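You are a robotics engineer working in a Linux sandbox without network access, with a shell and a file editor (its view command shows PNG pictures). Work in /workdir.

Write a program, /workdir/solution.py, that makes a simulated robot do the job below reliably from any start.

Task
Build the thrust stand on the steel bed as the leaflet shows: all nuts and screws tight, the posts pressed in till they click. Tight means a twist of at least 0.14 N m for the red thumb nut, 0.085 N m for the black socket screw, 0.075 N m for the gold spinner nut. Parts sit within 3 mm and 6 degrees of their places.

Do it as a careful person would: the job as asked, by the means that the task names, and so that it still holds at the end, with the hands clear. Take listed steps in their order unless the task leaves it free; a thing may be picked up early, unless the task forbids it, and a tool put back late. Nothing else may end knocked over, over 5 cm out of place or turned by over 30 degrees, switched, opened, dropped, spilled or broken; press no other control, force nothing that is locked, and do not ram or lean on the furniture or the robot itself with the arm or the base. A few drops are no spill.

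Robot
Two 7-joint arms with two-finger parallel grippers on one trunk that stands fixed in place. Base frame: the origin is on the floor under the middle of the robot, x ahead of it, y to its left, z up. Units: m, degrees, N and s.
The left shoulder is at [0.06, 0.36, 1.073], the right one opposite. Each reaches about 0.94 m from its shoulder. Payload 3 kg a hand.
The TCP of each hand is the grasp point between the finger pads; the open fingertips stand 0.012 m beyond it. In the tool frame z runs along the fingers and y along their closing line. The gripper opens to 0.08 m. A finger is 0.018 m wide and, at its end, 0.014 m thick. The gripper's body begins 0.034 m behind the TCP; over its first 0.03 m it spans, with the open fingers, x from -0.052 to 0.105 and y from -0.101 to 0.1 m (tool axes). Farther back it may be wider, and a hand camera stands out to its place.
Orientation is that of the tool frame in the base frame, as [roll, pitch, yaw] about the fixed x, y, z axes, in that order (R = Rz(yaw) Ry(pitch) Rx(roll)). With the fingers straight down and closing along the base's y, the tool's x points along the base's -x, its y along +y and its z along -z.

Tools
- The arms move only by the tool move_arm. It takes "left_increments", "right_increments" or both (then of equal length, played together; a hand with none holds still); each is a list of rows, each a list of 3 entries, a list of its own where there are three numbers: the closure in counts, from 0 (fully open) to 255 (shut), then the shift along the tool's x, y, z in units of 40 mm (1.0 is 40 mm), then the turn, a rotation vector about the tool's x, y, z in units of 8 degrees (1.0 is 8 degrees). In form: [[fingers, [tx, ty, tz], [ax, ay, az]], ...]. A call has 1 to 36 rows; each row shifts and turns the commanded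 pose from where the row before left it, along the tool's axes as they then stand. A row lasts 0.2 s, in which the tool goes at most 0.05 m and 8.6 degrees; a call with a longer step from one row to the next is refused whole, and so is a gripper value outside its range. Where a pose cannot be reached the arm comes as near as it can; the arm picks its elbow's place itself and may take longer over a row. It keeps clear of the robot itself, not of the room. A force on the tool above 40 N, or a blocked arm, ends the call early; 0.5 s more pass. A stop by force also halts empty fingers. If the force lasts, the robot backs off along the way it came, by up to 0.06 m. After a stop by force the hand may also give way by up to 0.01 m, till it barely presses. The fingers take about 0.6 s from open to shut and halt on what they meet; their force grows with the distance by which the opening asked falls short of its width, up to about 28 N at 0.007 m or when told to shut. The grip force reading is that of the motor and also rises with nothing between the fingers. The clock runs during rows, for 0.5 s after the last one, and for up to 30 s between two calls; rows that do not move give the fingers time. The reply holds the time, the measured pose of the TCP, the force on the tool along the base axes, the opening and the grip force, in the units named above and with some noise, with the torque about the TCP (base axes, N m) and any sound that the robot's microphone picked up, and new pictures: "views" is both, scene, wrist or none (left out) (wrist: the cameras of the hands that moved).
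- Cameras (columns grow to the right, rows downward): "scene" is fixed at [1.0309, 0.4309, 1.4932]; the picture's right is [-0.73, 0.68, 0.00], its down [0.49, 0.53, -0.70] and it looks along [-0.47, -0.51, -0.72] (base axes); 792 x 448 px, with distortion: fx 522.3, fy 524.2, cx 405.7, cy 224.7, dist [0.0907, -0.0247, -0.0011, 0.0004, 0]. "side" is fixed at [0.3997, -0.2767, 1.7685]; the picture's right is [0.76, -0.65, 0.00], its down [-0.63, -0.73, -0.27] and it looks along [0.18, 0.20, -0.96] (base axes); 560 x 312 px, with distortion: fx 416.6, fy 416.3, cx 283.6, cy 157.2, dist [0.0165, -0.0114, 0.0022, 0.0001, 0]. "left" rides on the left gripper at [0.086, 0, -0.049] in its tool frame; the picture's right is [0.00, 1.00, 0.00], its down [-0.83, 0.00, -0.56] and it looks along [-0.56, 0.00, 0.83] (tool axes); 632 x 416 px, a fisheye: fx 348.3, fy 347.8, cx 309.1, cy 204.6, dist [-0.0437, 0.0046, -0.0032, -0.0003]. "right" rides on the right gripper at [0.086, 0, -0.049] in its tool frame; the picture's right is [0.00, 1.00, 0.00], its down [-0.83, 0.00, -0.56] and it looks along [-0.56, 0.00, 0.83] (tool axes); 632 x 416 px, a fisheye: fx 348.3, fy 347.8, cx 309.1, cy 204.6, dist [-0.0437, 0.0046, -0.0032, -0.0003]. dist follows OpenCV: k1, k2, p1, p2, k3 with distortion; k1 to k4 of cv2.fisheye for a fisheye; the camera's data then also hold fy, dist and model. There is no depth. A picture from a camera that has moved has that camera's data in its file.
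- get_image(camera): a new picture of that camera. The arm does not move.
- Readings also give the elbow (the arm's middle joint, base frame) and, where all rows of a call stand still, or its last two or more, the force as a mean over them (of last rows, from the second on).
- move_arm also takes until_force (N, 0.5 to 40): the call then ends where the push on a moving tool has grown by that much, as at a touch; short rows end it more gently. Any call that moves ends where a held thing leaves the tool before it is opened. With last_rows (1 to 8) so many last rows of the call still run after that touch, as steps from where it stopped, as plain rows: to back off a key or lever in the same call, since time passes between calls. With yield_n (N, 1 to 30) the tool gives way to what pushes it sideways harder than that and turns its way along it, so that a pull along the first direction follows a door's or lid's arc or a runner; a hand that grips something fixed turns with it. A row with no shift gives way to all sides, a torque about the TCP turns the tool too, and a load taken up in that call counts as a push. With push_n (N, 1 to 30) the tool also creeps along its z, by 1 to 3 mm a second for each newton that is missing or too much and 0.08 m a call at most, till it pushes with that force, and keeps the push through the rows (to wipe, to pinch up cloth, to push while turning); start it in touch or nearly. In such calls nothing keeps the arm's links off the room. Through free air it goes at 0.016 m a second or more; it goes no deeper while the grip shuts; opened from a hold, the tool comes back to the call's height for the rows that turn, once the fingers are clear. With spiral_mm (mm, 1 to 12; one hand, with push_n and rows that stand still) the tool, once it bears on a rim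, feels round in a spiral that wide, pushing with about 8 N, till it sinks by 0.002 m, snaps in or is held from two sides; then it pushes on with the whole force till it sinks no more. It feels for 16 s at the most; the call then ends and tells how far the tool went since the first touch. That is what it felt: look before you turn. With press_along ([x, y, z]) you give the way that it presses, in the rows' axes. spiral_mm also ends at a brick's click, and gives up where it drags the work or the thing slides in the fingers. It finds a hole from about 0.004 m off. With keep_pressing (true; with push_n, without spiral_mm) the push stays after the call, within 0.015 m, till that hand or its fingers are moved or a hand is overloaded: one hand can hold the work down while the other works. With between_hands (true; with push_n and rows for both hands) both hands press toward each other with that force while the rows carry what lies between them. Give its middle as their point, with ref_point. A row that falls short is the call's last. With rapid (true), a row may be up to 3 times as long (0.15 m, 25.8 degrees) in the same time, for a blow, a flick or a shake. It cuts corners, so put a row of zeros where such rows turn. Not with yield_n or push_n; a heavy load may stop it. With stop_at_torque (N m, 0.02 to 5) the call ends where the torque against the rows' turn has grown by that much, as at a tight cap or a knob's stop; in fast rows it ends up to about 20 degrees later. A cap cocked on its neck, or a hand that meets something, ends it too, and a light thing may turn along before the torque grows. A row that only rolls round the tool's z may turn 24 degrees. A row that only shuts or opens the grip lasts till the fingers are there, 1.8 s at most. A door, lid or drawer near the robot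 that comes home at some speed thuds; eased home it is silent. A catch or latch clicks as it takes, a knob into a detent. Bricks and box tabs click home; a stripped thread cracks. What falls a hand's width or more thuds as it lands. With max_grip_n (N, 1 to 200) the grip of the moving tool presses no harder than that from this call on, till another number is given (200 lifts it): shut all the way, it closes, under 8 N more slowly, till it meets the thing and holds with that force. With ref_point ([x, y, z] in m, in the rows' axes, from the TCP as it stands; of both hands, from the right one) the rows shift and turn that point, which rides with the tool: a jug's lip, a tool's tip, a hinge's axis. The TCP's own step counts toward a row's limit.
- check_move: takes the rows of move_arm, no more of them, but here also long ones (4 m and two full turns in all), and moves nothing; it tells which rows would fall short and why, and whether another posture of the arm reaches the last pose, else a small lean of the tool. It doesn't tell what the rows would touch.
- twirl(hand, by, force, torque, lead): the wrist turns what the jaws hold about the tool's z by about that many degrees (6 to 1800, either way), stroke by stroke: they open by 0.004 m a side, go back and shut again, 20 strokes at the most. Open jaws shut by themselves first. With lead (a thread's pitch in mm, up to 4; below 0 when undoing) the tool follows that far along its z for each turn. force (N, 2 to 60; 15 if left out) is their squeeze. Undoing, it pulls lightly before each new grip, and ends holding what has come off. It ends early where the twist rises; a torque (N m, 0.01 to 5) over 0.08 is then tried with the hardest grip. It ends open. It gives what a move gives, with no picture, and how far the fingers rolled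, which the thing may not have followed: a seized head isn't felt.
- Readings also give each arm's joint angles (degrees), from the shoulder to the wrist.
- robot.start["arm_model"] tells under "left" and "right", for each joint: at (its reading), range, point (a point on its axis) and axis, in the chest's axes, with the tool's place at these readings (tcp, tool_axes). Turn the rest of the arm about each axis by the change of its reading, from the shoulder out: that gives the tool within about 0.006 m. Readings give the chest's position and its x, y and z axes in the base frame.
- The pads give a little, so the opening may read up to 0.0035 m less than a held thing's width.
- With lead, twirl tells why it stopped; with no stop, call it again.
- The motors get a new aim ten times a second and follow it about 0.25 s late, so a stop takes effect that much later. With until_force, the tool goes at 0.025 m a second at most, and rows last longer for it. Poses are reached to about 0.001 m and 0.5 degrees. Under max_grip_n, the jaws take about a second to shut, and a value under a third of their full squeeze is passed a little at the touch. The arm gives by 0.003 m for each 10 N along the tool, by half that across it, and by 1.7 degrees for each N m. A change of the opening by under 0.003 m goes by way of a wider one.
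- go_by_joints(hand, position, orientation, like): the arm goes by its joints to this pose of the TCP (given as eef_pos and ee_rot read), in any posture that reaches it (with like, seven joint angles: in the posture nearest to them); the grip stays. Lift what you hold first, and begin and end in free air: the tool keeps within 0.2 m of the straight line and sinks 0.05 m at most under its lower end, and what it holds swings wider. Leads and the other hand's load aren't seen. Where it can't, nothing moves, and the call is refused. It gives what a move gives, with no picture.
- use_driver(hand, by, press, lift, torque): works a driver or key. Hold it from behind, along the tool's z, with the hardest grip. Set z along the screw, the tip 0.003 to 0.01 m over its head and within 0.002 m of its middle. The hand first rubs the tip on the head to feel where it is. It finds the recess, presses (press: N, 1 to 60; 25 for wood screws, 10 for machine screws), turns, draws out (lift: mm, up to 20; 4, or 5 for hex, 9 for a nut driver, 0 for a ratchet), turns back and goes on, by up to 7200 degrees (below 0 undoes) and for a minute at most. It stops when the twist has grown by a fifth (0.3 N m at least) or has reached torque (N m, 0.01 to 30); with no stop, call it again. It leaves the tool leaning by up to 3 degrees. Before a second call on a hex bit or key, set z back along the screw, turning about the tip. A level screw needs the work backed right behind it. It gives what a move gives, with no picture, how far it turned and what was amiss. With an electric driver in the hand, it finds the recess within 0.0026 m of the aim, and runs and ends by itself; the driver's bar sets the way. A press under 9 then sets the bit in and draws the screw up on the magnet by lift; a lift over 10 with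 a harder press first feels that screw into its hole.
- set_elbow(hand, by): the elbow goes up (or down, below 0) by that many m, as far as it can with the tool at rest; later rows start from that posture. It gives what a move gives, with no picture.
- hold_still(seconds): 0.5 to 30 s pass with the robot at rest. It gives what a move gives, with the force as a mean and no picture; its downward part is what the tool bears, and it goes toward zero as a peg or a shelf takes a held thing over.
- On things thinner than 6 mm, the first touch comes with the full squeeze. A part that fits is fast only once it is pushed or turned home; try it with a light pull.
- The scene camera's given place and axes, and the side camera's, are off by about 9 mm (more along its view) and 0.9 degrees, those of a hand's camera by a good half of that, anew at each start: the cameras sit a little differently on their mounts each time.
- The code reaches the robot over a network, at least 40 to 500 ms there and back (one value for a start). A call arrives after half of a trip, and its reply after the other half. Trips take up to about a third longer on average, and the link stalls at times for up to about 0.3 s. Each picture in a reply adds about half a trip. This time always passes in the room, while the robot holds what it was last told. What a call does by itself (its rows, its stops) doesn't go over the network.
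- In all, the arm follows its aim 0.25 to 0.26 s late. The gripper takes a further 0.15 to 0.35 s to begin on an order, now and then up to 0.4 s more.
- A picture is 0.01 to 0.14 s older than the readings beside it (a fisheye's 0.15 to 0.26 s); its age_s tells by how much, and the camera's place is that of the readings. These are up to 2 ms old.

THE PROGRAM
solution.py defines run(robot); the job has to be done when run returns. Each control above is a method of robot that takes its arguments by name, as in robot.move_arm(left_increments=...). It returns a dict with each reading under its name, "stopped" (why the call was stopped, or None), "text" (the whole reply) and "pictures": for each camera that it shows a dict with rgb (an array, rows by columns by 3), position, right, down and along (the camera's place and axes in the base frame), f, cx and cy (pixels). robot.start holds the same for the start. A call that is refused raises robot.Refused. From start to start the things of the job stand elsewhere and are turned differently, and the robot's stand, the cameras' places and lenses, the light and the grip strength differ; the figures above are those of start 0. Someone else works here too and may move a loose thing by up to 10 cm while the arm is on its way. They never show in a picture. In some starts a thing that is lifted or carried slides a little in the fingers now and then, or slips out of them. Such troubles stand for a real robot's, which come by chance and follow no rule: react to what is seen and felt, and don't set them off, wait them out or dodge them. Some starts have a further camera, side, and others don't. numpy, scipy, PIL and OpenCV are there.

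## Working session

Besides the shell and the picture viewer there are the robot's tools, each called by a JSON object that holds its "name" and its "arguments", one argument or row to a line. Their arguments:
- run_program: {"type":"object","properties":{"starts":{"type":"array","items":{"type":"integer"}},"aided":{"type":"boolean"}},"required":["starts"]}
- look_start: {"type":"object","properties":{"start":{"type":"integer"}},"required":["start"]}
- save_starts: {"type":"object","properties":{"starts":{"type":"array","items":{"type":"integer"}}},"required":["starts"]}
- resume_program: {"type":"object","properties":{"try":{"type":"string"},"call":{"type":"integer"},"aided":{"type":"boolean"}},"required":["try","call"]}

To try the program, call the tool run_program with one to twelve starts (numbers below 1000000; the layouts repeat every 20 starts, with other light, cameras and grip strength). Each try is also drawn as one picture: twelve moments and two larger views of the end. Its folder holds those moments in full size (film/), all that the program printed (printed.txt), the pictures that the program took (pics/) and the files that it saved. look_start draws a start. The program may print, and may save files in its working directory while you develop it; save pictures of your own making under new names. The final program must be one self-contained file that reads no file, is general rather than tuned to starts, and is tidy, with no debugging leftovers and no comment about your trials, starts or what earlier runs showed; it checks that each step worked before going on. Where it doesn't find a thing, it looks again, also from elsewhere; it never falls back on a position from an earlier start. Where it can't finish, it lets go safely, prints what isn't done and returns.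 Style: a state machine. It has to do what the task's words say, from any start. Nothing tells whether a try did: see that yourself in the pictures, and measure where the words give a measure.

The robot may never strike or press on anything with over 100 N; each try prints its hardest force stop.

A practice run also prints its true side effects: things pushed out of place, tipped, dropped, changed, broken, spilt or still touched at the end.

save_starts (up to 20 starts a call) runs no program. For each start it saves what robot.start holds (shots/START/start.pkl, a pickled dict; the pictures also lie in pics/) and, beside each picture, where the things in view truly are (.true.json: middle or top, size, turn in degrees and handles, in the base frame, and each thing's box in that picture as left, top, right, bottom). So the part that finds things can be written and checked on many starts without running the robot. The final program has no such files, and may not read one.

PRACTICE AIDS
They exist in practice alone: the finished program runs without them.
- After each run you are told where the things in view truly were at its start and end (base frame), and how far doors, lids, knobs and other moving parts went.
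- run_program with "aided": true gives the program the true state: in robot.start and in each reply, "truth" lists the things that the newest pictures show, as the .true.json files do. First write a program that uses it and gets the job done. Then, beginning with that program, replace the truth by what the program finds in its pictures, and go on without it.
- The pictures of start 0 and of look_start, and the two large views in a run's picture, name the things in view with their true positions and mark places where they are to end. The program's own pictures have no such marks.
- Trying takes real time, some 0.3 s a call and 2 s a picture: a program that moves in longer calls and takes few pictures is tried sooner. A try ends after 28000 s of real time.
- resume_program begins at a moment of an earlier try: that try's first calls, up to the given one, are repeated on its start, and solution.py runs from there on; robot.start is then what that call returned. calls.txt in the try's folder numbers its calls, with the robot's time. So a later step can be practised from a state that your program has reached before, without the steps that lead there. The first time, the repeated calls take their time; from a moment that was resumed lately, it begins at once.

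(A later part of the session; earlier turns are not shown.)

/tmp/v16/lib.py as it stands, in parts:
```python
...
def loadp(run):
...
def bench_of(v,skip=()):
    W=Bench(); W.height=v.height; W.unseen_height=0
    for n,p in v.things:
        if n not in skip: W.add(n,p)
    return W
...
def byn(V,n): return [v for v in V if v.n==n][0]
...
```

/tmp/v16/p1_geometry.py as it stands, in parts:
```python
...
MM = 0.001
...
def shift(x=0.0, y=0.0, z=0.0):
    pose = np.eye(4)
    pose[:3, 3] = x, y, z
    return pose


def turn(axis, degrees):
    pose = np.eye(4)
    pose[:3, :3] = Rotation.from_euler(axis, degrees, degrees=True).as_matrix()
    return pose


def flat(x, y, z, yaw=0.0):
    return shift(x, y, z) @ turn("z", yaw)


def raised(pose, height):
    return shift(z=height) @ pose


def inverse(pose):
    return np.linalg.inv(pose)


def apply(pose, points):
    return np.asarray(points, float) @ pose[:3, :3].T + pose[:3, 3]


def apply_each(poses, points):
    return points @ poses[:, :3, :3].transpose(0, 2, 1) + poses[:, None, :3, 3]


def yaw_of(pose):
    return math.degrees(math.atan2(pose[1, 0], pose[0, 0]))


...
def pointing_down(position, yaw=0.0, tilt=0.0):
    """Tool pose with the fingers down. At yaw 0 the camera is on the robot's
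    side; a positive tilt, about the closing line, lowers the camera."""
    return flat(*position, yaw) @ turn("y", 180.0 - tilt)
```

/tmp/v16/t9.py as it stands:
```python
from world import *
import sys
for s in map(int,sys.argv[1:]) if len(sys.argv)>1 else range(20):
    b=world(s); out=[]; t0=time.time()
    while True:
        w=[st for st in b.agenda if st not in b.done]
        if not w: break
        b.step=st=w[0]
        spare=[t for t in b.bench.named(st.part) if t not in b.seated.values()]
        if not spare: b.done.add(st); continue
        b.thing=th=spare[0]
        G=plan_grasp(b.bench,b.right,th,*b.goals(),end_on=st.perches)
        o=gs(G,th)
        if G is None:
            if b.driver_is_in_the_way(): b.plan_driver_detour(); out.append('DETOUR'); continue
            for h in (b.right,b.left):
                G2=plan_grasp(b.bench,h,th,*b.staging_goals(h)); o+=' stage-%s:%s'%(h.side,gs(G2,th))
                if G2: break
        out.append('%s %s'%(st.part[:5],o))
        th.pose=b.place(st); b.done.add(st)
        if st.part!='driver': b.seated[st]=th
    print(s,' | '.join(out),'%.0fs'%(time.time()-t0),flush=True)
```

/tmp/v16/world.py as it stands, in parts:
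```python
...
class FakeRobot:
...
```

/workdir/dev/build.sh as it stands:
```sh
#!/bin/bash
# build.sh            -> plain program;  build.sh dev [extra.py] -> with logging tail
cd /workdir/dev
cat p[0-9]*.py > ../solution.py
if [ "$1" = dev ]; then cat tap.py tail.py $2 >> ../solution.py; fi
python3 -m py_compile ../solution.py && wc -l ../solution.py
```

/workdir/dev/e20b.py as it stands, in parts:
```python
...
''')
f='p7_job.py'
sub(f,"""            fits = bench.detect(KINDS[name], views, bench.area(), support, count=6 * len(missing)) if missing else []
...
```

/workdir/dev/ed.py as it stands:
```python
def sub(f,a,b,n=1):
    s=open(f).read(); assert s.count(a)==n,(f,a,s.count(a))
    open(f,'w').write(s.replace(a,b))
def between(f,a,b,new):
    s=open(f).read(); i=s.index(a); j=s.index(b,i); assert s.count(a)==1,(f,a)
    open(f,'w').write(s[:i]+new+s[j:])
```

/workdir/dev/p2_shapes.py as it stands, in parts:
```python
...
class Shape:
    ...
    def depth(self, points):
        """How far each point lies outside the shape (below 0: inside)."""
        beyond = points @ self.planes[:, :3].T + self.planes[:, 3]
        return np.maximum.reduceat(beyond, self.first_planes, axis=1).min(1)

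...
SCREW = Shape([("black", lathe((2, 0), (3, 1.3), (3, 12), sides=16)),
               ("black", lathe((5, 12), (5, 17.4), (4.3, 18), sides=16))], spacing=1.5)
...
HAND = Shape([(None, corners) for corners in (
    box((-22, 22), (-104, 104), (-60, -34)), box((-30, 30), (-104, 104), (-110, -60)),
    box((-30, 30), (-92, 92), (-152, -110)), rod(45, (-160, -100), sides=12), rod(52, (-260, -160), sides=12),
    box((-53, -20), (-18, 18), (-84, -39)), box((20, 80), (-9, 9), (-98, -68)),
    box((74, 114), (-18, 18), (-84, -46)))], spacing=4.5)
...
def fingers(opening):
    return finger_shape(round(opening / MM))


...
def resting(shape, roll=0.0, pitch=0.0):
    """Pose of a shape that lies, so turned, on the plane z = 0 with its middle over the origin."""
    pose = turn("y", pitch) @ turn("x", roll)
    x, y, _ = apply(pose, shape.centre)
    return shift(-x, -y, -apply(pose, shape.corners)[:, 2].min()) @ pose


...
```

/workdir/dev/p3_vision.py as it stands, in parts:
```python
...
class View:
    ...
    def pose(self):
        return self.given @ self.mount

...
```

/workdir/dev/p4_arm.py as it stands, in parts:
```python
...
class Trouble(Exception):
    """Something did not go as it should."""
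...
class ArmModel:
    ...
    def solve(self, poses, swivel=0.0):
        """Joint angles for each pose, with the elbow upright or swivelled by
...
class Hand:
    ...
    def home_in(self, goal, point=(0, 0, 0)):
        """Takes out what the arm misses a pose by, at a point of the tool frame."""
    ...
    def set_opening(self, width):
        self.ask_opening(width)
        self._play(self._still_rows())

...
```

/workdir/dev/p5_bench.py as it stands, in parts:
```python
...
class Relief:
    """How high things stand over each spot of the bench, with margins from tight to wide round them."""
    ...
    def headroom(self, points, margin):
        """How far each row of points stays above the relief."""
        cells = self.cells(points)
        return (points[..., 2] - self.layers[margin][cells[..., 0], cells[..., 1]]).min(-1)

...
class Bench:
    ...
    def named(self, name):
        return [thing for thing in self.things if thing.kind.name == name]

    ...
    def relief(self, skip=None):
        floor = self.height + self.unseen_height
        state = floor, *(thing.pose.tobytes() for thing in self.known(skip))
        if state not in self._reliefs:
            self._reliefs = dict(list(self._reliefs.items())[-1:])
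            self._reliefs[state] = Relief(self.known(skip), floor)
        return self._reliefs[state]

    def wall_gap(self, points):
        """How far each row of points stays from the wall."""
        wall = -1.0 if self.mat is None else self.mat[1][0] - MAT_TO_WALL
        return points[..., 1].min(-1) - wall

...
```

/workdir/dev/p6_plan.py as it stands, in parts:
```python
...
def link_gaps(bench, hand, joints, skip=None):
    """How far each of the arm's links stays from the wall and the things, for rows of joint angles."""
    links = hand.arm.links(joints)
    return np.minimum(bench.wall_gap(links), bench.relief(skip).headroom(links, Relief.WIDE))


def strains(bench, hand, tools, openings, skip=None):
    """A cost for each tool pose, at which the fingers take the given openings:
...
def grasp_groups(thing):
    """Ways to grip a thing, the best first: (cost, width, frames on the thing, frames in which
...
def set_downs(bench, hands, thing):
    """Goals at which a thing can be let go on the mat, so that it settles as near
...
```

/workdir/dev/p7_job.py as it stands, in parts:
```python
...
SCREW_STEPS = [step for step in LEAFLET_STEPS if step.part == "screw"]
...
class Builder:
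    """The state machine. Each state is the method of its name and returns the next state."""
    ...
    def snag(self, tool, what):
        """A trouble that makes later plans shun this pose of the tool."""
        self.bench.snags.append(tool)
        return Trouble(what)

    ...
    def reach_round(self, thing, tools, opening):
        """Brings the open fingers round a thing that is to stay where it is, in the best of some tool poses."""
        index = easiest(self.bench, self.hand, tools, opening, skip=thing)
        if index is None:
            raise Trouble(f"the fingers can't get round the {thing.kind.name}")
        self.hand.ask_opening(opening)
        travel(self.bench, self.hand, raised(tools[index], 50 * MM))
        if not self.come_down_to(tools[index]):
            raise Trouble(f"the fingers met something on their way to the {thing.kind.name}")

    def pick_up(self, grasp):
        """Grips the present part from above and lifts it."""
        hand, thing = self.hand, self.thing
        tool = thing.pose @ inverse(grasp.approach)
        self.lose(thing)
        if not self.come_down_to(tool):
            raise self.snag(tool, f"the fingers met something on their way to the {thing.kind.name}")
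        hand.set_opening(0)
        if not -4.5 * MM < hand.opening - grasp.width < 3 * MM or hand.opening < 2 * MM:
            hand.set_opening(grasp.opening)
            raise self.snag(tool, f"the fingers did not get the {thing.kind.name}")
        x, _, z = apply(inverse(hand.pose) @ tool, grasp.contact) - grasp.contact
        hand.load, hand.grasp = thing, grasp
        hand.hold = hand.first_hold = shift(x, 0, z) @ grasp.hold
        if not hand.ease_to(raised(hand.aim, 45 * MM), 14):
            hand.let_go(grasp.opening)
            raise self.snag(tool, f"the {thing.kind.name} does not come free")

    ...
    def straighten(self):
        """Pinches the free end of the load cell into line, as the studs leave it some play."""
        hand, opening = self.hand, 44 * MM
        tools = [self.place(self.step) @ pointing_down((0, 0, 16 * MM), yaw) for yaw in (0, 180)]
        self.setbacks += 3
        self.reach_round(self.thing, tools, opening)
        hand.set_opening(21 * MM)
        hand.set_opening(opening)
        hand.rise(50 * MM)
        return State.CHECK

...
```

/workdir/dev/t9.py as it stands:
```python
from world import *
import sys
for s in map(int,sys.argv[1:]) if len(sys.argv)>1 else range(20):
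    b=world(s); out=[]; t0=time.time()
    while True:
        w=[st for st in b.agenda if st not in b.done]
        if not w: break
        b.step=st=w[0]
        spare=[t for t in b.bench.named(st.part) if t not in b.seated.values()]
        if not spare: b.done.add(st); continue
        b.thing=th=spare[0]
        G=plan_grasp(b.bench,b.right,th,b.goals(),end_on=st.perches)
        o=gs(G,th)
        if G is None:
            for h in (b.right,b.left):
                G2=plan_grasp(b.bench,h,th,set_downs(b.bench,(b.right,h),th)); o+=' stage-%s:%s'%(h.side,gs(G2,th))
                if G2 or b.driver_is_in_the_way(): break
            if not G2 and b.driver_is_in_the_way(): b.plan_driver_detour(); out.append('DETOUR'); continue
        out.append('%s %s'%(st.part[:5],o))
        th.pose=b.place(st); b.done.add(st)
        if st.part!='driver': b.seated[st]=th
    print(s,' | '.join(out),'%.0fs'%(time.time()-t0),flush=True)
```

```bash
cd /workdir/dev; cat > t99.py <<'EOF'
from world import *
V=loadp('022_start213'); v=byn(V,291); W=bench_of(v); b=Builder(FakeRobot(13)); b.bench=W; h=b.right; h.aim=v.tool
th=W.named('screw')[1]; W.mat=((0.352,0.928),(-0.503,0.213)); rel=W.relief()
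print(th.pose[:3,3],[ (t.kind.name,None if t.pose is None else t.pose[:3,3].round(3).tolist()) for t in W.things])
b.step=SCREW_STEPS[1]; b.thing=th; b.seated={SCREW_STEPS[0]:W.named('screw')[0]}
goals=b.goals()
sd=set_downs(W,(h,h),th)
for cost,width,frames,shutting,tilt,contact,opening in grasp_groups(th):
    st=turn('y',-tilt)@shift(*-contact); T,Hd=shutting@st,inverse(frames@st)@th.pose
    u=(rel.headroom(apply_each(T,fingers(opening).cloud),Relief.TIGHT)>0.9*MM)&(rel.headroom(apply_each(T,HAND.corners),Relief.FAIR)>4*MM)
    if not u.any(): continue
    T,Hd=T[u],Hd[u]
    s=strains(W,h,T,(width,opening),th)
    for i in np.flatnonzero(np.isfinite(s)):
        P,C=goals(Hd[i][None]); pl=P@inverse(Hd[i]); g=(strains(W,h,pl,(width,opening),th)+C).min()
        held=apply(Hd[i],th.kind.shape.probes)
        print('cost %.1f'%cost,'w',width*1e3,'tilt',tilt,contact*1e3,'open',round(opening*1e3),'roll',shutting is not frames,'yaw %.0f'%yaw_of(T[i]),'strain %.1f goal %.1f'%(s[i],g),'dep %.1f %.1f'%(HAND.depth(held).min()*1e3,fingers(width+3*MM).depth(held).min()*1e3),flush=True)
    if cost>22: break
EOF
time python3 t99.py | head -70; grep -n "screw" p2_shapes.py; sed -n '/^def fingers/,/^$/p' p2_shapes.py
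```

```text
[ 0.5  -0.51  0.74] [('bed', [0.587, -0.175, 0.75]), ('leaflet', [0.757, -0.171, 0.74]), ('driver stand', [0.508, -0.427, 0.74]), ('rack', [0.491, 0.09, 0.74]), ('driver', [0.508, -0.336, 0.743]), ('post', [0.491, 0.045, 0.746]), ('post', [0.491, 0.09, 0.746]), ('post', [0.491, 0.135, 0.746]), ('spacer', [0.586, -0.07, 0.75]), ('load cell', [0.587, -0.176, 0.762]), ('thumb nut', [0.587, -0.093, 0.783]), ('thumb nut', [0.586, -0.046, 0.784]), ('motor', [0.587, -0.175, 0.775]), ('screw', [0.587, -0.152, 0.783]), ('screw', [0.497, -0.51, 0.74]), ('propeller', [0.628, -0.377, 0.753]), ('spinner nut', [0.444, -0.142, 0.74]), ('guard ring', [0.604, 0.118, 0.74]), ('propeller stand', [0.628, -0.377, 0.74])]
cost 16.6 w 10.0 tilt 20 [-6.5  0.   9.5] open 18 roll True yaw 116 strain 6.8 goal 0.2 dep 41.5 1.9
273:    Kind("screw", SCREW, 17, 0,
def fingers(opening):
    return finger_shape(round(opening / MM))

real	0m16.344s
user	0m15.956s
sys	0m0.695s
```

```bash
cd /workdir/dev; sed -n 95,301p p2_shapes.py
```

```text
        for _, line in marks:
            for start, end in zip(line * MM, np.roll(line, -1, 0) * MM):
                rows += [(point, unit(end - start), UP, UP) for point in cut_up(start, end, spacing)]
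        rows = np.array(rows)
        self.points, self.along, self.faces = rows[:, 0], rows[:, 1], rows[:, 2:]
        self.marked = np.arange(len(rows)) >= solid_count
        self.sharp = self.marked | ((rows[:, 2] * rows[:, 3]).sum(1) < 0.7)

    def _spread_skin(self, hulls, paints, marks, spacing):
        dice = np.random.default_rng(0)
        points, normals, names = [], [], []
        for hull, paint in zip(hulls, paints):
            corners = hull.points[hull.simplices]
            areas = np.linalg.norm(np.cross(*(corners[:, 1:] - corners[:, :1]).swapaxes(0, 1)), axis=1)
            picks = dice.choice(len(areas), int(hull.area / spacing ** 2) + 1, p=areas / areas.sum())
            points.append((dice.dirichlet([1, 1, 1], len(picks))[..., None] * corners[picks]).sum(1))
            normals.append(hull.equations[picks, :3])
            names += [paint or ""] * len(picks)
        points, normals, names = np.vstack(points), np.vstack(normals), np.array(names, "U8")
        for paint, line in marks:
            inside = (np.abs(points / MM - line.mean(0)) < np.ptp(line, axis=0) / 2 + 0.01).all(1)
            names[inside] = paint or ""
        bare = self.depth(points + 0.2 * MM * normals) > 0
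        self.skin, self.skin_normals, self.paints = points[bare], normals[bare], names[bare]


STUDS = (-82.0, -129.0)
SCREW_HOLES = (24.0, -24.0)
GUARD_RADIUS = 79.0
GUARD_SPOTS = circle(GUARD_RADIUS, sides=3)[:, :2]
RACK_HOLES = (-45.0, 0.0, 45.0)


def blade(side):
    stations = ((6, -3.5, 4), (16, -5.7, 5.5), (28, -7.8, 6.8), (35, -8.3, 6.3), (42, -8.6, 4.8),
                (50, -8.9, 2.8), (56, -8.6, 0.4), (61, -7.6, -2.8), (63.3, -6.5, -4.8))
    return np.array([[side * x, side * y, z] for x, *edges in stations for y in edges for z in (4, 5)])


def ring_wall(index, pieces=36):
    ends = [index, (index + 1) % pieces]
    return np.vstack([circle(r, z=z, sides=pieces)[ends] for r in (69.2, 73.6) for z in (0, 16)])


# The bed's lower edges are lost in its shadow; drawn set back, they count as hidden.
PLATE = "steel", np.vstack([slab((-151.5, 91.5), (-80, 80), 0, 8), slab((-136, 76), (-65, 65), -10, 8)])
BED = Shape([PLATE, (None, rod(4.5, (0, 9), sides=12))] + [(None, rod(3, (0, 46), x, sides=12)) for x in STUDS],
            [(None, circle(4.1, x, y)) for x, y in GUARD_SPOTS], spacing=6)
BED_WITHOUT_STUDS = Shape([PLATE], spacing=6)
SPACER = Shape([("brass", box((-35.5, 35.5), (-12, 12), (0, 12)))],
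               [(None, circle(3.3, x, z=12, sides=16)) for x in (-23.5, 23.5)])
CELL = Shape([("silver", box((-141, 34), (-12, 12), (0, 22))), (None, rod(2.5, (22, 26.5), sides=12))],
             [("rose", panel((-119, -92), (-8, 8), 22))]
             + [(None, circle(3.3, x, z=22, sides=16)) for x in STUDS]
             + [(None, circle(3.0, x, z=22, sides=16)) for x in SCREW_HOLES], spacing=3)
THUMB_NUT = Shape([("red", lathe((8.3, 0), (9.8, 3.5), (9.8, 14)))], [(None, circle(3.2, z=14, sides=16))])
MOTOR = Shape([("black", box((-33, 33), (-16, 16), (8, 14))),
               ("black", box((-33, 33), (-16, -12.7), (0, 8))), ("black", box((-33, 33), (12.7, 16), (0, 8))),
               ("black", rod(14, (14, 30))), (None, rod(14, (30, 32))), (None, rod(2.5, (32, 48), sides=12))],
              [(None, circle(14, z=32))])
SCREW = Shape([("black", lathe((2, 0), (3, 1.3), (3, 12), sides=16)),
               ("black", lathe((5, 12), (5, 17.4), (4.3, 18), sides=16))], spacing=1.5)
DRIVER = Shape([(None, rod(2.85, (0, 62), sides=12)),
                ("blue", lathe((8, 61.4), (12.85, 67), (12.85, 134.2), (12.4, 138.4), sides=6)),
                (None, lathe((10.8, 138.4), (10.8, 142), (9.8, 143)))], spacing=3)
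PROPELLER = Shape([("pink", rod(6.75, (0, 9))), ("pink", blade(1)), ("pink", blade(-1))],
                  [(None, circle(2.6, z=9, sides=12))])
SPINNER = Shape([("brass", lathe((7.95, 0), (7.9, 8), (7.2, 13), (4.5, 18), (0.8, 22)))])
POST = Shape([(None, lathe((2.5, 0), (4, 2), (4, 8), sides=16)), (None, rod(8, (8, 10))),
              (None, lathe((6.45, 10), (6.45, 63), (6, 63.5))),
              (None, lathe((3, 63.5), (3, 73.5), (1.2, 75.5), sides=16))])
RING = Shape([("orange", ring_wall(index)) for index in range(36)]
             + [("orange", rod(8, (0, 16), x, y)) for x, y in GUARD_SPOTS],
             [(None, circle(3.4, x, y, 16, 16)) for x, y in GUARD_SPOTS], spacing=5)
RACK = Shape([("wood", box((-62.5, 62.5), (-15, 15), (0, 14)))], spacing=3)
DRIVER_STAND = Shape([("wood", box((-19.4, 19.4), (-17, 17), (0, 44))),
                      ("wood", box((-112, -19.4), (-17, 17), (0, 14)))],
                     [(None, circle(3, x, z=14, sides=12)) for x in (-92, -50)], spacing=3)
PROPELLER_STAND = Shape([("wood", box((-22, 22), (-16, 16), (0, 5))), (None, rod(4, (5, 13), sides=12))],
                        spacing=3)
LEAFLET = Shape([("white", np.vstack([box((0, 4), (-210, 210), [5]), box((152, 156), (-210, 210), [265])])),
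                 (None, np.vstack([box((10, 190), (-205, 205), [0]), box([154], (-205, 205), [255])]))],
                spacing=12)


HAND = Shape([(None, corners) for corners in (
    box((-22, 22), (-104, 104), (-60, -34)), box((-30, 30), (-104, 104), (-110, -60)),
    box((-30, 30), (-92, 92), (-152, -110)), rod(45, (-160, -100), sides=12), rod(52, (-260, -160), sides=12),
    box((-53, -20), (-18, 18), (-84, -39)), box((20, 80), (-9, 9), (-98, -68)),
    box((74, 114), (-18, 18), (-84, -46)))], spacing=4.5)
CAMERA_ON_TOOL = np.array([0.086, 0.0, -0.049])
CAMERA_SIGHT = unit([-0.56, 0.0, 0.83])
FULL_OPENING = 80 * MM
FINGERTIP_BEYOND = 12 * MM


@functools.lru_cache(maxsize=None)
def finger_shape(opening_mm):
    inner = opening_mm / 2
    sections = ((9, 14, (-6, 12)), (10.5, 21, (-18, -6)), (10.5, 27, (-34, -18)))
    return Shape([(None, box((-half, half), (side * inner, side * (inner + thick)), z))
                  for half, thick, z in sections for side in (1, -1)], spacing=2.5)


def fingers(opening):
    return finger_shape(round(opening / MM))


@dataclass(eq=False)
class Kind:
    """A sort of thing. Lengths are in millimetres, in the shape's own frame.

    rests maps the (roll, pitch) of each way it can lie, the nearest to upright
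    first, to the lean in degrees from which it still settles that way."""
    name: str
    shape: Shape
    level: float         # height of the outline that shows from above
    period: float = 0.0  # it looks the same after such a turn; 0: round
    grips: tuple = ()    # sets of grips, the best first
    rests: dict = None

    @property
    def propped_rests(self):
        """(roll, pitch) of the ways it can lie with one side up on something."""
        steps = range(-30, 31, 15)
        tilts = itertools.product(steps if self.period else [0], steps)
        return [(roll + aside, pitch + along) for aside, along in tilts if 0 < math.hypot(aside, along) < 35
                for roll, pitch in self.rests if not (pitch and self.period)]

    @property
    def pivots(self):
        """Points about which it may be mistaken end for end; of the driver, only the handle may show."""
        return [self.shape.centre] + [100 * MM * UP] * (self.shape is DRIVER)

    def leans_from_rests(self, ups):
        """Angles (..., rests) between directions of the shape and those that point up in its rests."""
        twins = np.array([turn("z", yaw) for yaw in np.arange(0, 360, self.period or 5)])
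        rest_ups = apply_each(twins, np.array([resting(self.shape, *rest)[2, :3] for rest in self.rests]))
        return np.degrees(np.arccos(np.clip(np.einsum("...k,trk->...tr", ups, rest_ups).max(-2), -1, 1)))


def resting(shape, roll=0.0, pitch=0.0):
    """Pose of a shape that lies, so turned, on the plane z = 0 with its middle over the origin."""
    pose = turn("y", pitch) @ turn("x", roll)
    x, y, _ = apply(pose, shape.centre)
    return shift(-x, -y, -apply(pose, shape.corners)[:, 2].min()) @ pose


def grips(width, lines, *points):
    """A set of grips: the width between the pads, and pairs of a point between them and their closing line."""
    return width * MM, [(np.array(point) * MM, line) for point in points for line in lines]


BY_X, BY_Y, BY_Z = np.eye(3)[:, None]
ANY_SIDE = circle(1, sides=48)[:24]
HEX_FACES = ANY_SIDE[4::8]
WALL_GRIPS = 4.5 * MM, [((71.4 * line + 11 * UP) * MM, line)
                        for index, line in enumerate(circle(1)) if 1 < index % 8 < 7]
KINDS = {kind.name: kind for kind in (
    Kind("bed", BED, 0, 360),
    Kind("leaflet", LEAFLET, 5, 360),
    Kind("rack", RACK, 14, 180),
    Kind("driver stand", DRIVER_STAND, 14, 360),
    Kind("propeller stand", PROPELLER_STAND, 5, 180),
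    Kind("spacer", SPACER, 12, 180,
         (grips(24, BY_Y, (0, 0, 10)), grips(71, BY_X, (0, 0, 10)), grips(12, BY_Z, (0, 0, 6)),
          grips(24, BY_Y, (-22, 0, 10), (22, 0, 10)), grips(12, BY_Z, (-22, 0, 6), (22, 0, 6))),
         {(0, 0): 36, (90, 0): 10}),
    Kind("load cell", CELL, 22, 360,
         (grips(24, BY_Y, (-53.5, 0, 11)), grips(22, BY_Z, (-53.5, 0, 11)),
          grips(24, BY_Y, (-84, 0, 11), (-23, 0, 11)), grips(22, BY_Z, (-84, 0, 11), (-23, 0, 11))),
         {(0, 0): 10, (0, 90): 3, (0, -90): 3, (90, 0): 10, (-90, 0): 10, (180, 0): 10}),
    Kind("thumb nut", THUMB_NUT, 14, 0,
         (grips(20, ANY_SIDE, (0, 0, 10)), grips(20, ANY_SIDE, (0, 0, 5)), grips(14, BY_Z, (0, 0, 7))),
         {(0, 0): 31, (0, 90): 26, (0, 180): 20}),
    Kind("motor", MOTOR, 14, 180,
         (grips(32, BY_Y, (0, 0, 12)), grips(66, BY_X, (0, 0, 12)), grips(28, ANY_SIDE, (0, 0, 26))),
         {(0, 0): 38, (96, 0): 25, (128, 17): 10, (128, -17): 10, (0, 132): 10}),
    Kind("screw", SCREW, 17, 0,
         (grips(10, ANY_SIDE, (0, 0, 17)), grips(10, ANY_SIDE, (0, 0, 14)), grips(18, BY_Z, (0, 0, 9))),
         {(0, 0): 3, (0, 81): 55, (0, 180): 10}),
    Kind("driver", DRIVER, 143, 60,
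         (grips(23, HEX_FACES, (0, 0, 113)), grips(23, HEX_FACES, (0, 0, 85))),
         {(90, 0): 35}),
    Kind("propeller", PROPELLER, 5, 180,
         (grips(13.5, BY_Y, (0, 0, 8.5)), grips(13.5, BY_Y, (0, 0, 2))),
         {(0, 0): 76, (180, 0): 20, (90, 0): 1}),
    Kind("spinner nut", SPINNER, 12, 0,
         (grips(16, ANY_SIDE, (0, 0, 9.5)), grips(22, BY_Z, (0, 0, 11))),
         {(0, 0): 28, (0, 92): 20}),
    Kind("post", POST, 63, 0,
         (*(grips(13, ANY_SIDE, (0, 0, height)) for height in (47, 57, 28)), grips(75, BY_Z, (0, 0, 37.75))),
         {(0, 92): 20, (0, 0): 1}),
    Kind("guard ring", RING, 16, 120, (WALL_GRIPS,), {(0, 0): 10}),
)}


@dataclass(eq=False)
class Thing:
    """A thing on the bench; its pose is None while it is in a hand or lost."""
    kind: Kind
    pose: np.ndarray = None
    last_pose: np.ndarray = None

    @property
    def centre(self):
        return apply(self.pose, self.kind.shape.centre)
```

```bash
cd /workdir/dev; cat > t99.py <<'EOF'
from world import *
V=loadp('022_start213'); v=byn(V,291); W=bench_of(v); b=Builder(FakeRobot(13)); b.bench=W; h=b.right; h.aim=v.tool
th=W.named('screw')[1]; W.mat=((0.352,0.928),(-0.503,0.213)); rel=W.relief(th); full=W.relief()
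for z,spot,yaw,tilt in ((17,(-4,8),292.5,30),(14,(-4,8),292.5,30),(17,(0,9.5),292.5,30),(17,(-6.5,9.5),285,15),(17,(0,9.5),300,35),(17,(0,7),300,35),(17,(0,4),300,35),(17,(0,4),300,40),(17,(0,4),307.5,45)):
    T=(pointing_down(apply(th.pose,(0,0,z*MM)),yaw)@turn('y',-tilt)@shift(-spot[0]*MM,0,-spot[1]*MM))[None]
    out=[]
    for op in(18,26):
        out.append('fing%d %.1f'%(op,full.headroom(apply_each(T,fingers(op*MM).cloud),Relief.TIGHT)[0]*1e3))
    j,r=h.arm.solve(T); j2,r2=h.arm.solve(raised(T,0.09))
    print(z,spot,yaw,tilt,out,'hand %.1f'%(full.headroom(apply_each(T,HAND.cloud),Relief.FAIR)[0]*1e3),'wall %.1f'%(W.wall_gap(apply_each(T,HAND.corners))[0]*1e3),'room %.0f %.0f'%(r[0],r2[0]),'links',(link_gaps(W,h,j,th)[0]*1e3).round(), (link_gaps(W,h,j2,th)[0]*1e3).round(),strains(W,h,T,(0.01,0.018),th))
EOF
time python3 t99.py; sed -n 1,110p p5_bench.py
```

```text
17 (-4, 8) 292.5 30 ['fing18 7.0', 'fing26 7.0'] hand 4.8 wall 2.9 room -4 -6 links [ 80. 102. 118.  14.  29.  23.  14.  15.] [107. 115. 143.  38.  49.  38.  23.  46.] [inf]
14 (-4, 8) 292.5 30 ['fing18 4.0', 'fing26 4.0'] hand 1.8 wall 2.9 room -3 -7 links [ 80. 101. 117.  13.  29.  23.  14.  14.] [106. 115. 142.  37.  48.  37.  22.  45.] [inf]
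17 (0, 9.5) 292.5 30 ['fing18 10.3', 'fing26 10.3'] hand 8.1 wall 0.4 room -5 -5 links [ 80. 102. 117.  13.  28.  22.  12.  14.] [108. 116. 143.  38.  49.  37.  21.  45.] [inf]
17 (-6.5, 9.5) 285 15 ['fing18 10.6', 'fing26 10.6'] hand 4.0 wall 1.8 room 2 14 links [ 72.  98. 103.   2.  13.   4.  -8.  35.] [108. 116. 142.  38.  49.  37.  22.  79.] [inf]
17 (0, 9.5) 300 35 ['fing18 9.8', 'fing26 9.8'] hand -4.0 wall -8.3 room 3 -15 links [ 83. 103. 122.  17.  34.  29.  21.   4.] [108. 116. 143.  38.  49.  37.  21.  26.] [inf]
17 (0, 7) 300 35 ['fing18 7.7', 'fing26 7.7'] hand -6.0 wall -9.5 room 3 -15 links [ 82. 103. 121.  16.  33.  28.  20.   3.] [107. 115. 141.  37.  47.  36.  20.  24.] [inf]
17 (0, 4) 300 35 ['fing18 5.3', 'fing26 5.3'] hand -8.5 wall -11.0 room 4 -16 links [ 81. 102. 120.  15.  32.  27.  18.   1.] [106. 114. 140.  36.  46.  34.  18.  22.] [inf]
17 (0, 4) 300 40 ['fing18 5.1', 'fing26 5.1'] hand -18.0 wall -7.7 room 9 -9 links [ 87. 105. 129.  23.  43.  42.  36.  12.] [108. 115. 146.  41.  54.  46.  33.  27.] [inf]
17 (0, 4) 307.5 45 ['fing18 5.0', 'fing26 5.0'] hand -38.3 wall -16.6 room 15 0 links [ 89. 106. 134.  27.  49.  50.  46.   7.] [109. 116. 147.  42.  57.  49.  38.  13.] [inf]


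# --------------------------------------------------------------------------
# The bench: what is known to stand where
# --------------------------------------------------------------------------

USUAL_BENCH_HEIGHT = 0.74
TALLEST_THING = 0.28
MAT_TO_WALL = 45 * MM


class Relief:
    """How high things stand over each spot of the bench, with margins from tight to wide round them."""
    CELL = 1.5 * MM
    CORNER = np.array([0.05, -0.95])
    SIZE = np.array([800, 1100])
    TIGHT, SNUG, FAIR, WIDE = range(4)

    def __init__(self, things, floor):
        heights = np.full(self.SIZE, floor, np.float32)
        for thing in things:
            for corners, planes in thing.kind.shape.solids:
                self._add_solid(heights, apply(thing.pose, corners), planes @ inverse(thing.pose))
        self.layers = [cv2.dilate(heights, cv2.getStructuringElement(cv2.MORPH_ELLIPSE, (size, size)))
                       for size in (3, 5, 7, 19)]

    def cells(self, points):
        return np.clip(np.rint((points[..., :2] - self.CORNER) / self.CELL).astype(int), 0, self.SIZE - 1)

    def _add_solid(self, heights, corners, planes):
        cells = self.cells(corners)
        window = tuple(slice(low, high + 1) for low, high in zip(cells.min(0), cells.max(0)))
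        spots = np.moveaxis(np.mgrid[window], 0, -1) * self.CELL + self.CORNER
        rise = np.where(np.abs(planes[:, 2]) < 1e-9, 1e-9, planes[:, 2])
        limits = -(spots @ planes[:, :2].T + planes[:, 3]) / rise
        top, bottom = limits[..., rise > 0].min(-1), limits[..., rise < 0].max(-1)
        heights[window] = np.where(top > bottom, np.maximum(heights[window], top), heights[window])

    def headroom(self, points, margin):
        """How far each row of points stays above the relief."""
        cells = self.cells(points)
        return (points[..., 2] - self.layers[margin][cells[..., 0], cells[..., 1]]).min(-1)

    def room_round(self, spots, height):
        """How far each spot lies from anything that stands higher than a height."""
        room = cv2.distanceTransform(np.uint8(self.layers[self.TIGHT] < height), cv2.DIST_L2, 5) * self.CELL
        cells = self.cells(spots)
        return room[cells[..., 0], cells[..., 1]]


class Bench:
    """The things on the bench, its mat, and the wall on its right.
    snags are tool poses at which something has lately gone wrong."""

    def __init__(self):
        self.height = USUAL_BENCH_HEIGHT
        self.unseen_height = TALLEST_THING
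        self.mat = None
        self.things = []
        self.snags = []
        self._reliefs = {}

    def add(self, name, pose=None):
        self.things.append(Thing(KINDS[name], pose))
        return self.things[-1]

    def named(self, name):
        return [thing for thing in self.things if thing.kind.name == name]

    def known(self, skip=None):
        return [thing for thing in self.things if thing.pose is not None and thing is not skip]

    def blockers(self, skip=None):
        return [(thing.kind.shape, thing.pose) for thing in self.known(skip)]

    def relief(self, skip=None):
        floor = self.height + self.unseen_height
        state = floor, *(thing.pose.tobytes() for thing in self.known(skip))
        if state not in self._reliefs:
            self._reliefs = dict(list(self._reliefs.items())[-1:])
            self._reliefs[state] = Relief(self.known(skip), floor)
        return self._reliefs[state]

    def wall_gap(self, points):
        """How far each row of points stays from the wall."""
        wall = -1.0 if self.mat is None else self.mat[1][0] - MAT_TO_WALL
        return points[..., 1].min(-1) - wall

    def overlap(self, shape, pose, skip=None):
        """How deep a shape at a pose would stand in the bench or the known things.
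        The bed's studs don't count, as they may pass through its holes."""
        depths = [0.0, apply(pose, shape.corners)[:, 2].min() - self.height]
        for thing in self.known(skip):
            other = BED_WITHOUT_STUDS if thing.kind.shape is BED else thing.kind.shape
            apart = np.linalg.norm(thing.centre - apply(pose, shape.centre))
            if apart < shape.radius + other.radius:
                between = inverse(thing.pose) @ pose
                depths.append(apart - 9 * MM)
                depths.append(other.depth(apply(between, shape.probes)).min())
                depths.append(shape.depth(apply(inverse(between), other.probes)).min())
                depths.append(other.depth(apply(between, shape.solids[0][0].mean(0)[None]))[0])
        return -min(depths)

    def gaps(self, points, skip=None):
        """How far each row of points stays from the known things."""
        gaps = [thing.kind.shape.depth(apply(inverse(thing.pose), points.reshape(-1, 3))) for thing in self.known(skip)]
        return np.min(gaps, 0).reshape(points.shape[:-1]).min(-1)

    def track(self, base, views, held=()):
        """Corrects the place of the bed or of a holder, and so of all that stands on it."""
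real	0m4.906s
user	0m4.471s
sys	0m0.780s
```

```bash
cd /workdir/dev; mkdir -p old/v20a; cp p[0-9]*.py old/v20a/; cat > e21.py <<'EOF'
from ed import *
f='p7_job.py'
sub(f,'''            raise self.snag(tool, f"the fingers met something on their way to the {thing.kind.name}")
        hand.set_opening(0)
''','''            raise self.snag(tool, f"the fingers met something on their way to the {thing.kind.name}")
        if abs(grasp.contact[0]) > 3.5 * MM:
            hand.home_in(tool, grasp.contact)
        hand.set_opening(0)
''')
sub(f,'''            raise Trouble(f"the fingers met something on their way to the {thing.kind.name}")

    def pick_up''','''            raise Trouble(f"the fingers met something on their way to the {thing.kind.name}")
        return tools[index]

    def pick_up''')
sub(f,'''        """Brings the open fingers round a thing that is to stay where it is, in the best of some tool poses."""''',
'''        """Brings the open fingers round a thing that is to stay where it is,
        in the best of some tool poses, and tells which that is."""''')
sub(f,'''        self.reach_round(self.thing, tools, opening)
        hand.set_opening(21 * MM)''','''        hand.home_in(self.reach_round(self.thing, tools, opening))
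        hand.set_opening(21 * MM)''')
EOF
python3 e21.py; cat > t98.py <<'EOF'
from world import *
V=loadp('022_start220'); v=byn(V,633); W=bench_of(v); b=Builder(FakeRobot(0)); b.bench=W; h=b.right; h.aim=v.tool; W.mat=((0.502,1.07),(-0.503,0.213))
th=min(W.named('screw'),key=lambda t: 0 if t.pose is None else np.hypot(*(t.pose[:2,3]-(0.556,-0.069)))); th.pose=flat(0.5559,-0.0689,W.height,-32.8)@resting(SCREW,0,81)
goals=set_downs(W,(h,h),th); rel=W.relief(); n=0
for cost,width,frames,shutting,tilt,contact,opening in grasp_groups(th):
    if shutting is not frames or opening-width<15*MM or abs(tilt)<30 or width>12*MM: continue
    st=turn('y',-tilt)@shift(*-contact); T,Hd=shutting@st,inverse(frames@st)@th.pose
    hr=rel.headroom(apply_each(T,fingers(opening).cloud),Relief.TIGHT); hh=rel.headroom(apply_each(T,HAND.corners),Relief.FAIR)
    if abs(tilt)<=55 and hr.max()>-0.5*MM:
        P,C=goals(Hd); print('cost %.1f'%cost,tilt,contact*1e3,'fingers',(hr*1e3).round(1),'hand',(hh*1e3).round(1),'goal',C.min(1).round(1)); n+=1
    if n>30: break
EOF
time python3 t98.py; cat world.py
```

```text
cost 5.2 -30 [-4.  0.  8.] fingers [-0.2 -0.2] hand [21.9 21.9] goal [32.  32.9]
cost 5.2 30 [4. 0. 8.] fingers [-0.2 -0.2] hand [ -2.5 -12.5] goal [33.4  5.9]
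cost 5.8 -35 [-4.  0.  8.] fingers [-0.4 -0.4] hand [16.1 16.1] goal [32.3 33.3]
cost 5.8 35 [4. 0. 8.] fingers [-0.4 -0.4] hand [-13.1 -23.1] goal [34.3  4.2]
cost 5.9 -30 [-6.5  0.   9.5] fingers [2.3 2.3] hand [24.5 24.5] goal [31.5 31.5]
cost 5.9 30 [6.5 0.  9.5] fingers [2.3 2.3] hand [  0. -10.] goal [31.8  6.9]
cost 6.5 -35 [-6.5  0.   9.5] fingers [2.2 2.2] hand [18.8 18.8] goal [31.8 31.8]
cost 6.5 35 [6.5 0.  9.5] fingers [2.2 2.2] hand [-10.5 -20.5] goal [32.3  4.2]
cost 7.1 -40 [-6.5  0.   9.5] fingers [2.2 2.2] hand [13. 13.] goal [32. 32.]
cost 7.1 40 [6.5 0.  9.5] fingers [2.2 2.2] hand [-20.9 -30.9] goal [32.9  4. ]
cost 7.8 -45 [-6.5  0.   9.5] fingers [2.2 2.2] hand [7.1 7.1] goal [32.2 32.2]
cost 7.8 45 [6.5 0.  9.5] fingers [2.2 2.2] hand [-31. -41.] goal [33.4  3.7]
cost 8.4 -50 [-6.5  0.   9.5] fingers [2.2 2.2] hand [1.3 1.3] goal [ 3.7 32.8]
cost 8.9 -30 [-6.5  0.   9.5] fingers [1.8 1.8] hand [24. 24.] goal [31.5 31.5]
cost 8.9 30 [6.5 0.  9.5] fingers [1.8 1.8] hand [ -0.4 -10.4] goal [31.8  9.9]
cost 9.0 -55 [-6.5  0.   9.5] fingers [2.2 2.2] hand [-4.6 -4.6] goal [ 3.2 33.3]
cost 9.5 -35 [-6.5  0.   9.5] fingers [1.8 1.8] hand [18.3 18.3] goal [31.8 31.8]
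cost 9.5 35 [6.5 0.  9.5] fingers [1.8 1.8] hand [-10.9 -20.9] goal [32.3  4.2]
cost 10.1 -40 [-6.5  0.   9.5] fingers [1.7 1.7] hand [12.5 12.5] goal [32. 32.]
cost 10.1 40 [6.5 0.  9.5] fingers [1.7 1.7] hand [-21.3 -31.3] goal [32.9  4. ]
cost 10.8 -45 [-6.5  0.   9.5] fingers [1.7 1.7] hand [6.7 6.7] goal [32.2 32.2]
cost 10.8 45 [6.5 0.  9.5] fingers [1.7 1.7] hand [-31.5 -41.5] goal [33.4  3.7]
cost 11.4 -50 [-6.5  0.   9.5] fingers [1.7 1.7] hand [0.8 0.8] goal [ 6.7 32.8]
cost 12.0 -55 [-6.5  0.   9.5] fingers [1.8 1.8] hand [-5. -5.] goal [ 3.2 33.3]
from lib import *
import json
NM={'guard ring':'guard ring','load cell':'cell','motor':'motor','spacer':'block','propeller':'propeller','thumb nut':'thumb','spinner nut':'spinner','screw':'screw'}
def truth_of(s):
    T=[]
    for f in glob.glob('/workdir/shots/%d/pics/*.true.json'%s):
        for t in json.load(open(f))['things']:
            if not any(t['name']==u['name'] and np.allclose(t['centre'],u['centre'],atol=2e-3) for u in T): T.append(t)
    return T
class FakeRobot:
    class Refused(Exception): pass
    def __init__(s,n): s.start=pickle.load(open('/workdir/shots/%d/start.pkl'%n,'rb'))
def world(s):
    T=truth_of(s); b=Builder(FakeRobot(s)); W=b.bench; W.unseen_height=0
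    d=[t for t in T if 'driver' in t['name']]; pr=[t for t in T if 'propeller' in t['name']]
    bed=(true_poses(T,'bed') or [flat(d[0]['centre'][0]+.08,d[0]['centre'][1]+.252,.75,-90) if d else flat(pr[0]['centre'][0]-.04,pr[0]['centre'][1]+.202,.75,-90)])[0]; bed[2,3]=0.75; W.add('bed',bed); c=apply(bed,(-0.03,0,0)); W.height=0.74
    W.mat=((c[0]-.236,c[0]+.316),(c[1]-.360,c[1]+.357))
    L=[t for t in T if t['name']=='leaflet']
    if L: W.add('leaflet',flat(*L[0]['centre'][:2],0.74,L[0]['yaw']+90)@shift(-0.097))
    else: W.add('leaflet',flat(c[0]+0.26,c[1]-0.04,0.74,0))
    W.add('driver stand',flat(c[0]-.080,c[1]-.282,.74,-90)); W.add('rack',flat(c[0]-.098,c[1]+.235,.74,90))
    W.add('driver',W.named('driver stand')[0].pose@shift(z=4*MM))
    for p in b.holders(KINDS['post']): W.add('post',p)
    W.add('propeller stand',flat(c[0]+.04,c[1]-.232,.74,90))
    for n in LOOSE_PARTS:
        P=true_poses(T,NM[n]); k=sum(st.part==n for st in LEAFLET_STEPS)
        for p in P:
            p[2,3]=0.753 if n=='propeller' else 0.74
            W.add(n,p)
        if len(P)!=k: print('   (start %d: %d of %d %s in the truth)'%(s,len(P),k,n))
    b.right.aim=PARKING['right']; b.surveyed=True
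    return b
def gs(G,thing):
    if G is None: return 'NONE'
    t=thing.pose@inverse(G.hold)
    t2=t@turn('y',180); tl=np.degrees(np.arcsin(t2[2,0]))
    return 'r%d '%round(angle_between(G.hold,G.approach))*(angle_between(G.hold,G.approach)>1)+'t%d w%d+%d c(%g,%g)'%(round(tl),G.width*1e3,round((G.opening-G.width)*1e3),G.contact[0]*1e3,G.contact[2]*1e3)
real	0m4.197s
user	0m3.859s
sys	0m0.682s
```

```bash
cd /workdir/dev; mkdir -p old/v20; cp p[0-9]*.py old/v20/; ./build.sh; cp ../solution.py old/v20/solution_plain.py; awk 'length>120' ../solution.py | wc -l; python3 -m pyflakes ../solution.py 2>/dev/null | head; tail -5 ../solution.py; (time python3 t9.py 13 7) 2>&1 | cut -c1-250 | tail -30
```

```text
2486 ../solution.py
0
        return State.DONE


def run(robot):
    Builder(robot).run()
13 space t0 w71+9 c(0,9.5) | load  t-5 w24+16 c(0,4) | thumb t0 w20+16 c(0,4) | thumb t0 w20+16 c(0,4) | motor t-5 w32+16 c(0,4) | screw t-5 w10+16 c(5.5,5) | DETOUR | drive t0 w23+16 c(0,4) | screw r5 t10 w10+8 c(-6.5,9.5) | drive t0 w23+16 c(0,4) |
7 space t-5 w24+16 c(0,9.5) | load  t0 w24+16 c(0,4) | thumb t0 w20+16 c(2.5,4) | thumb t0 w20+16 c(0,4) | motor t-5 w32+16 c(0,4) | screw t-5 w10+16 c(5.5,5) | screw t-10 w10+16 c(4,8) | drive t0 w23+16 c(0,4) | prope t0 w13+16 c(0,4) | spinn t0 w16

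real	0m56.927s
user	0m57.120s
sys	0m0.144s
```

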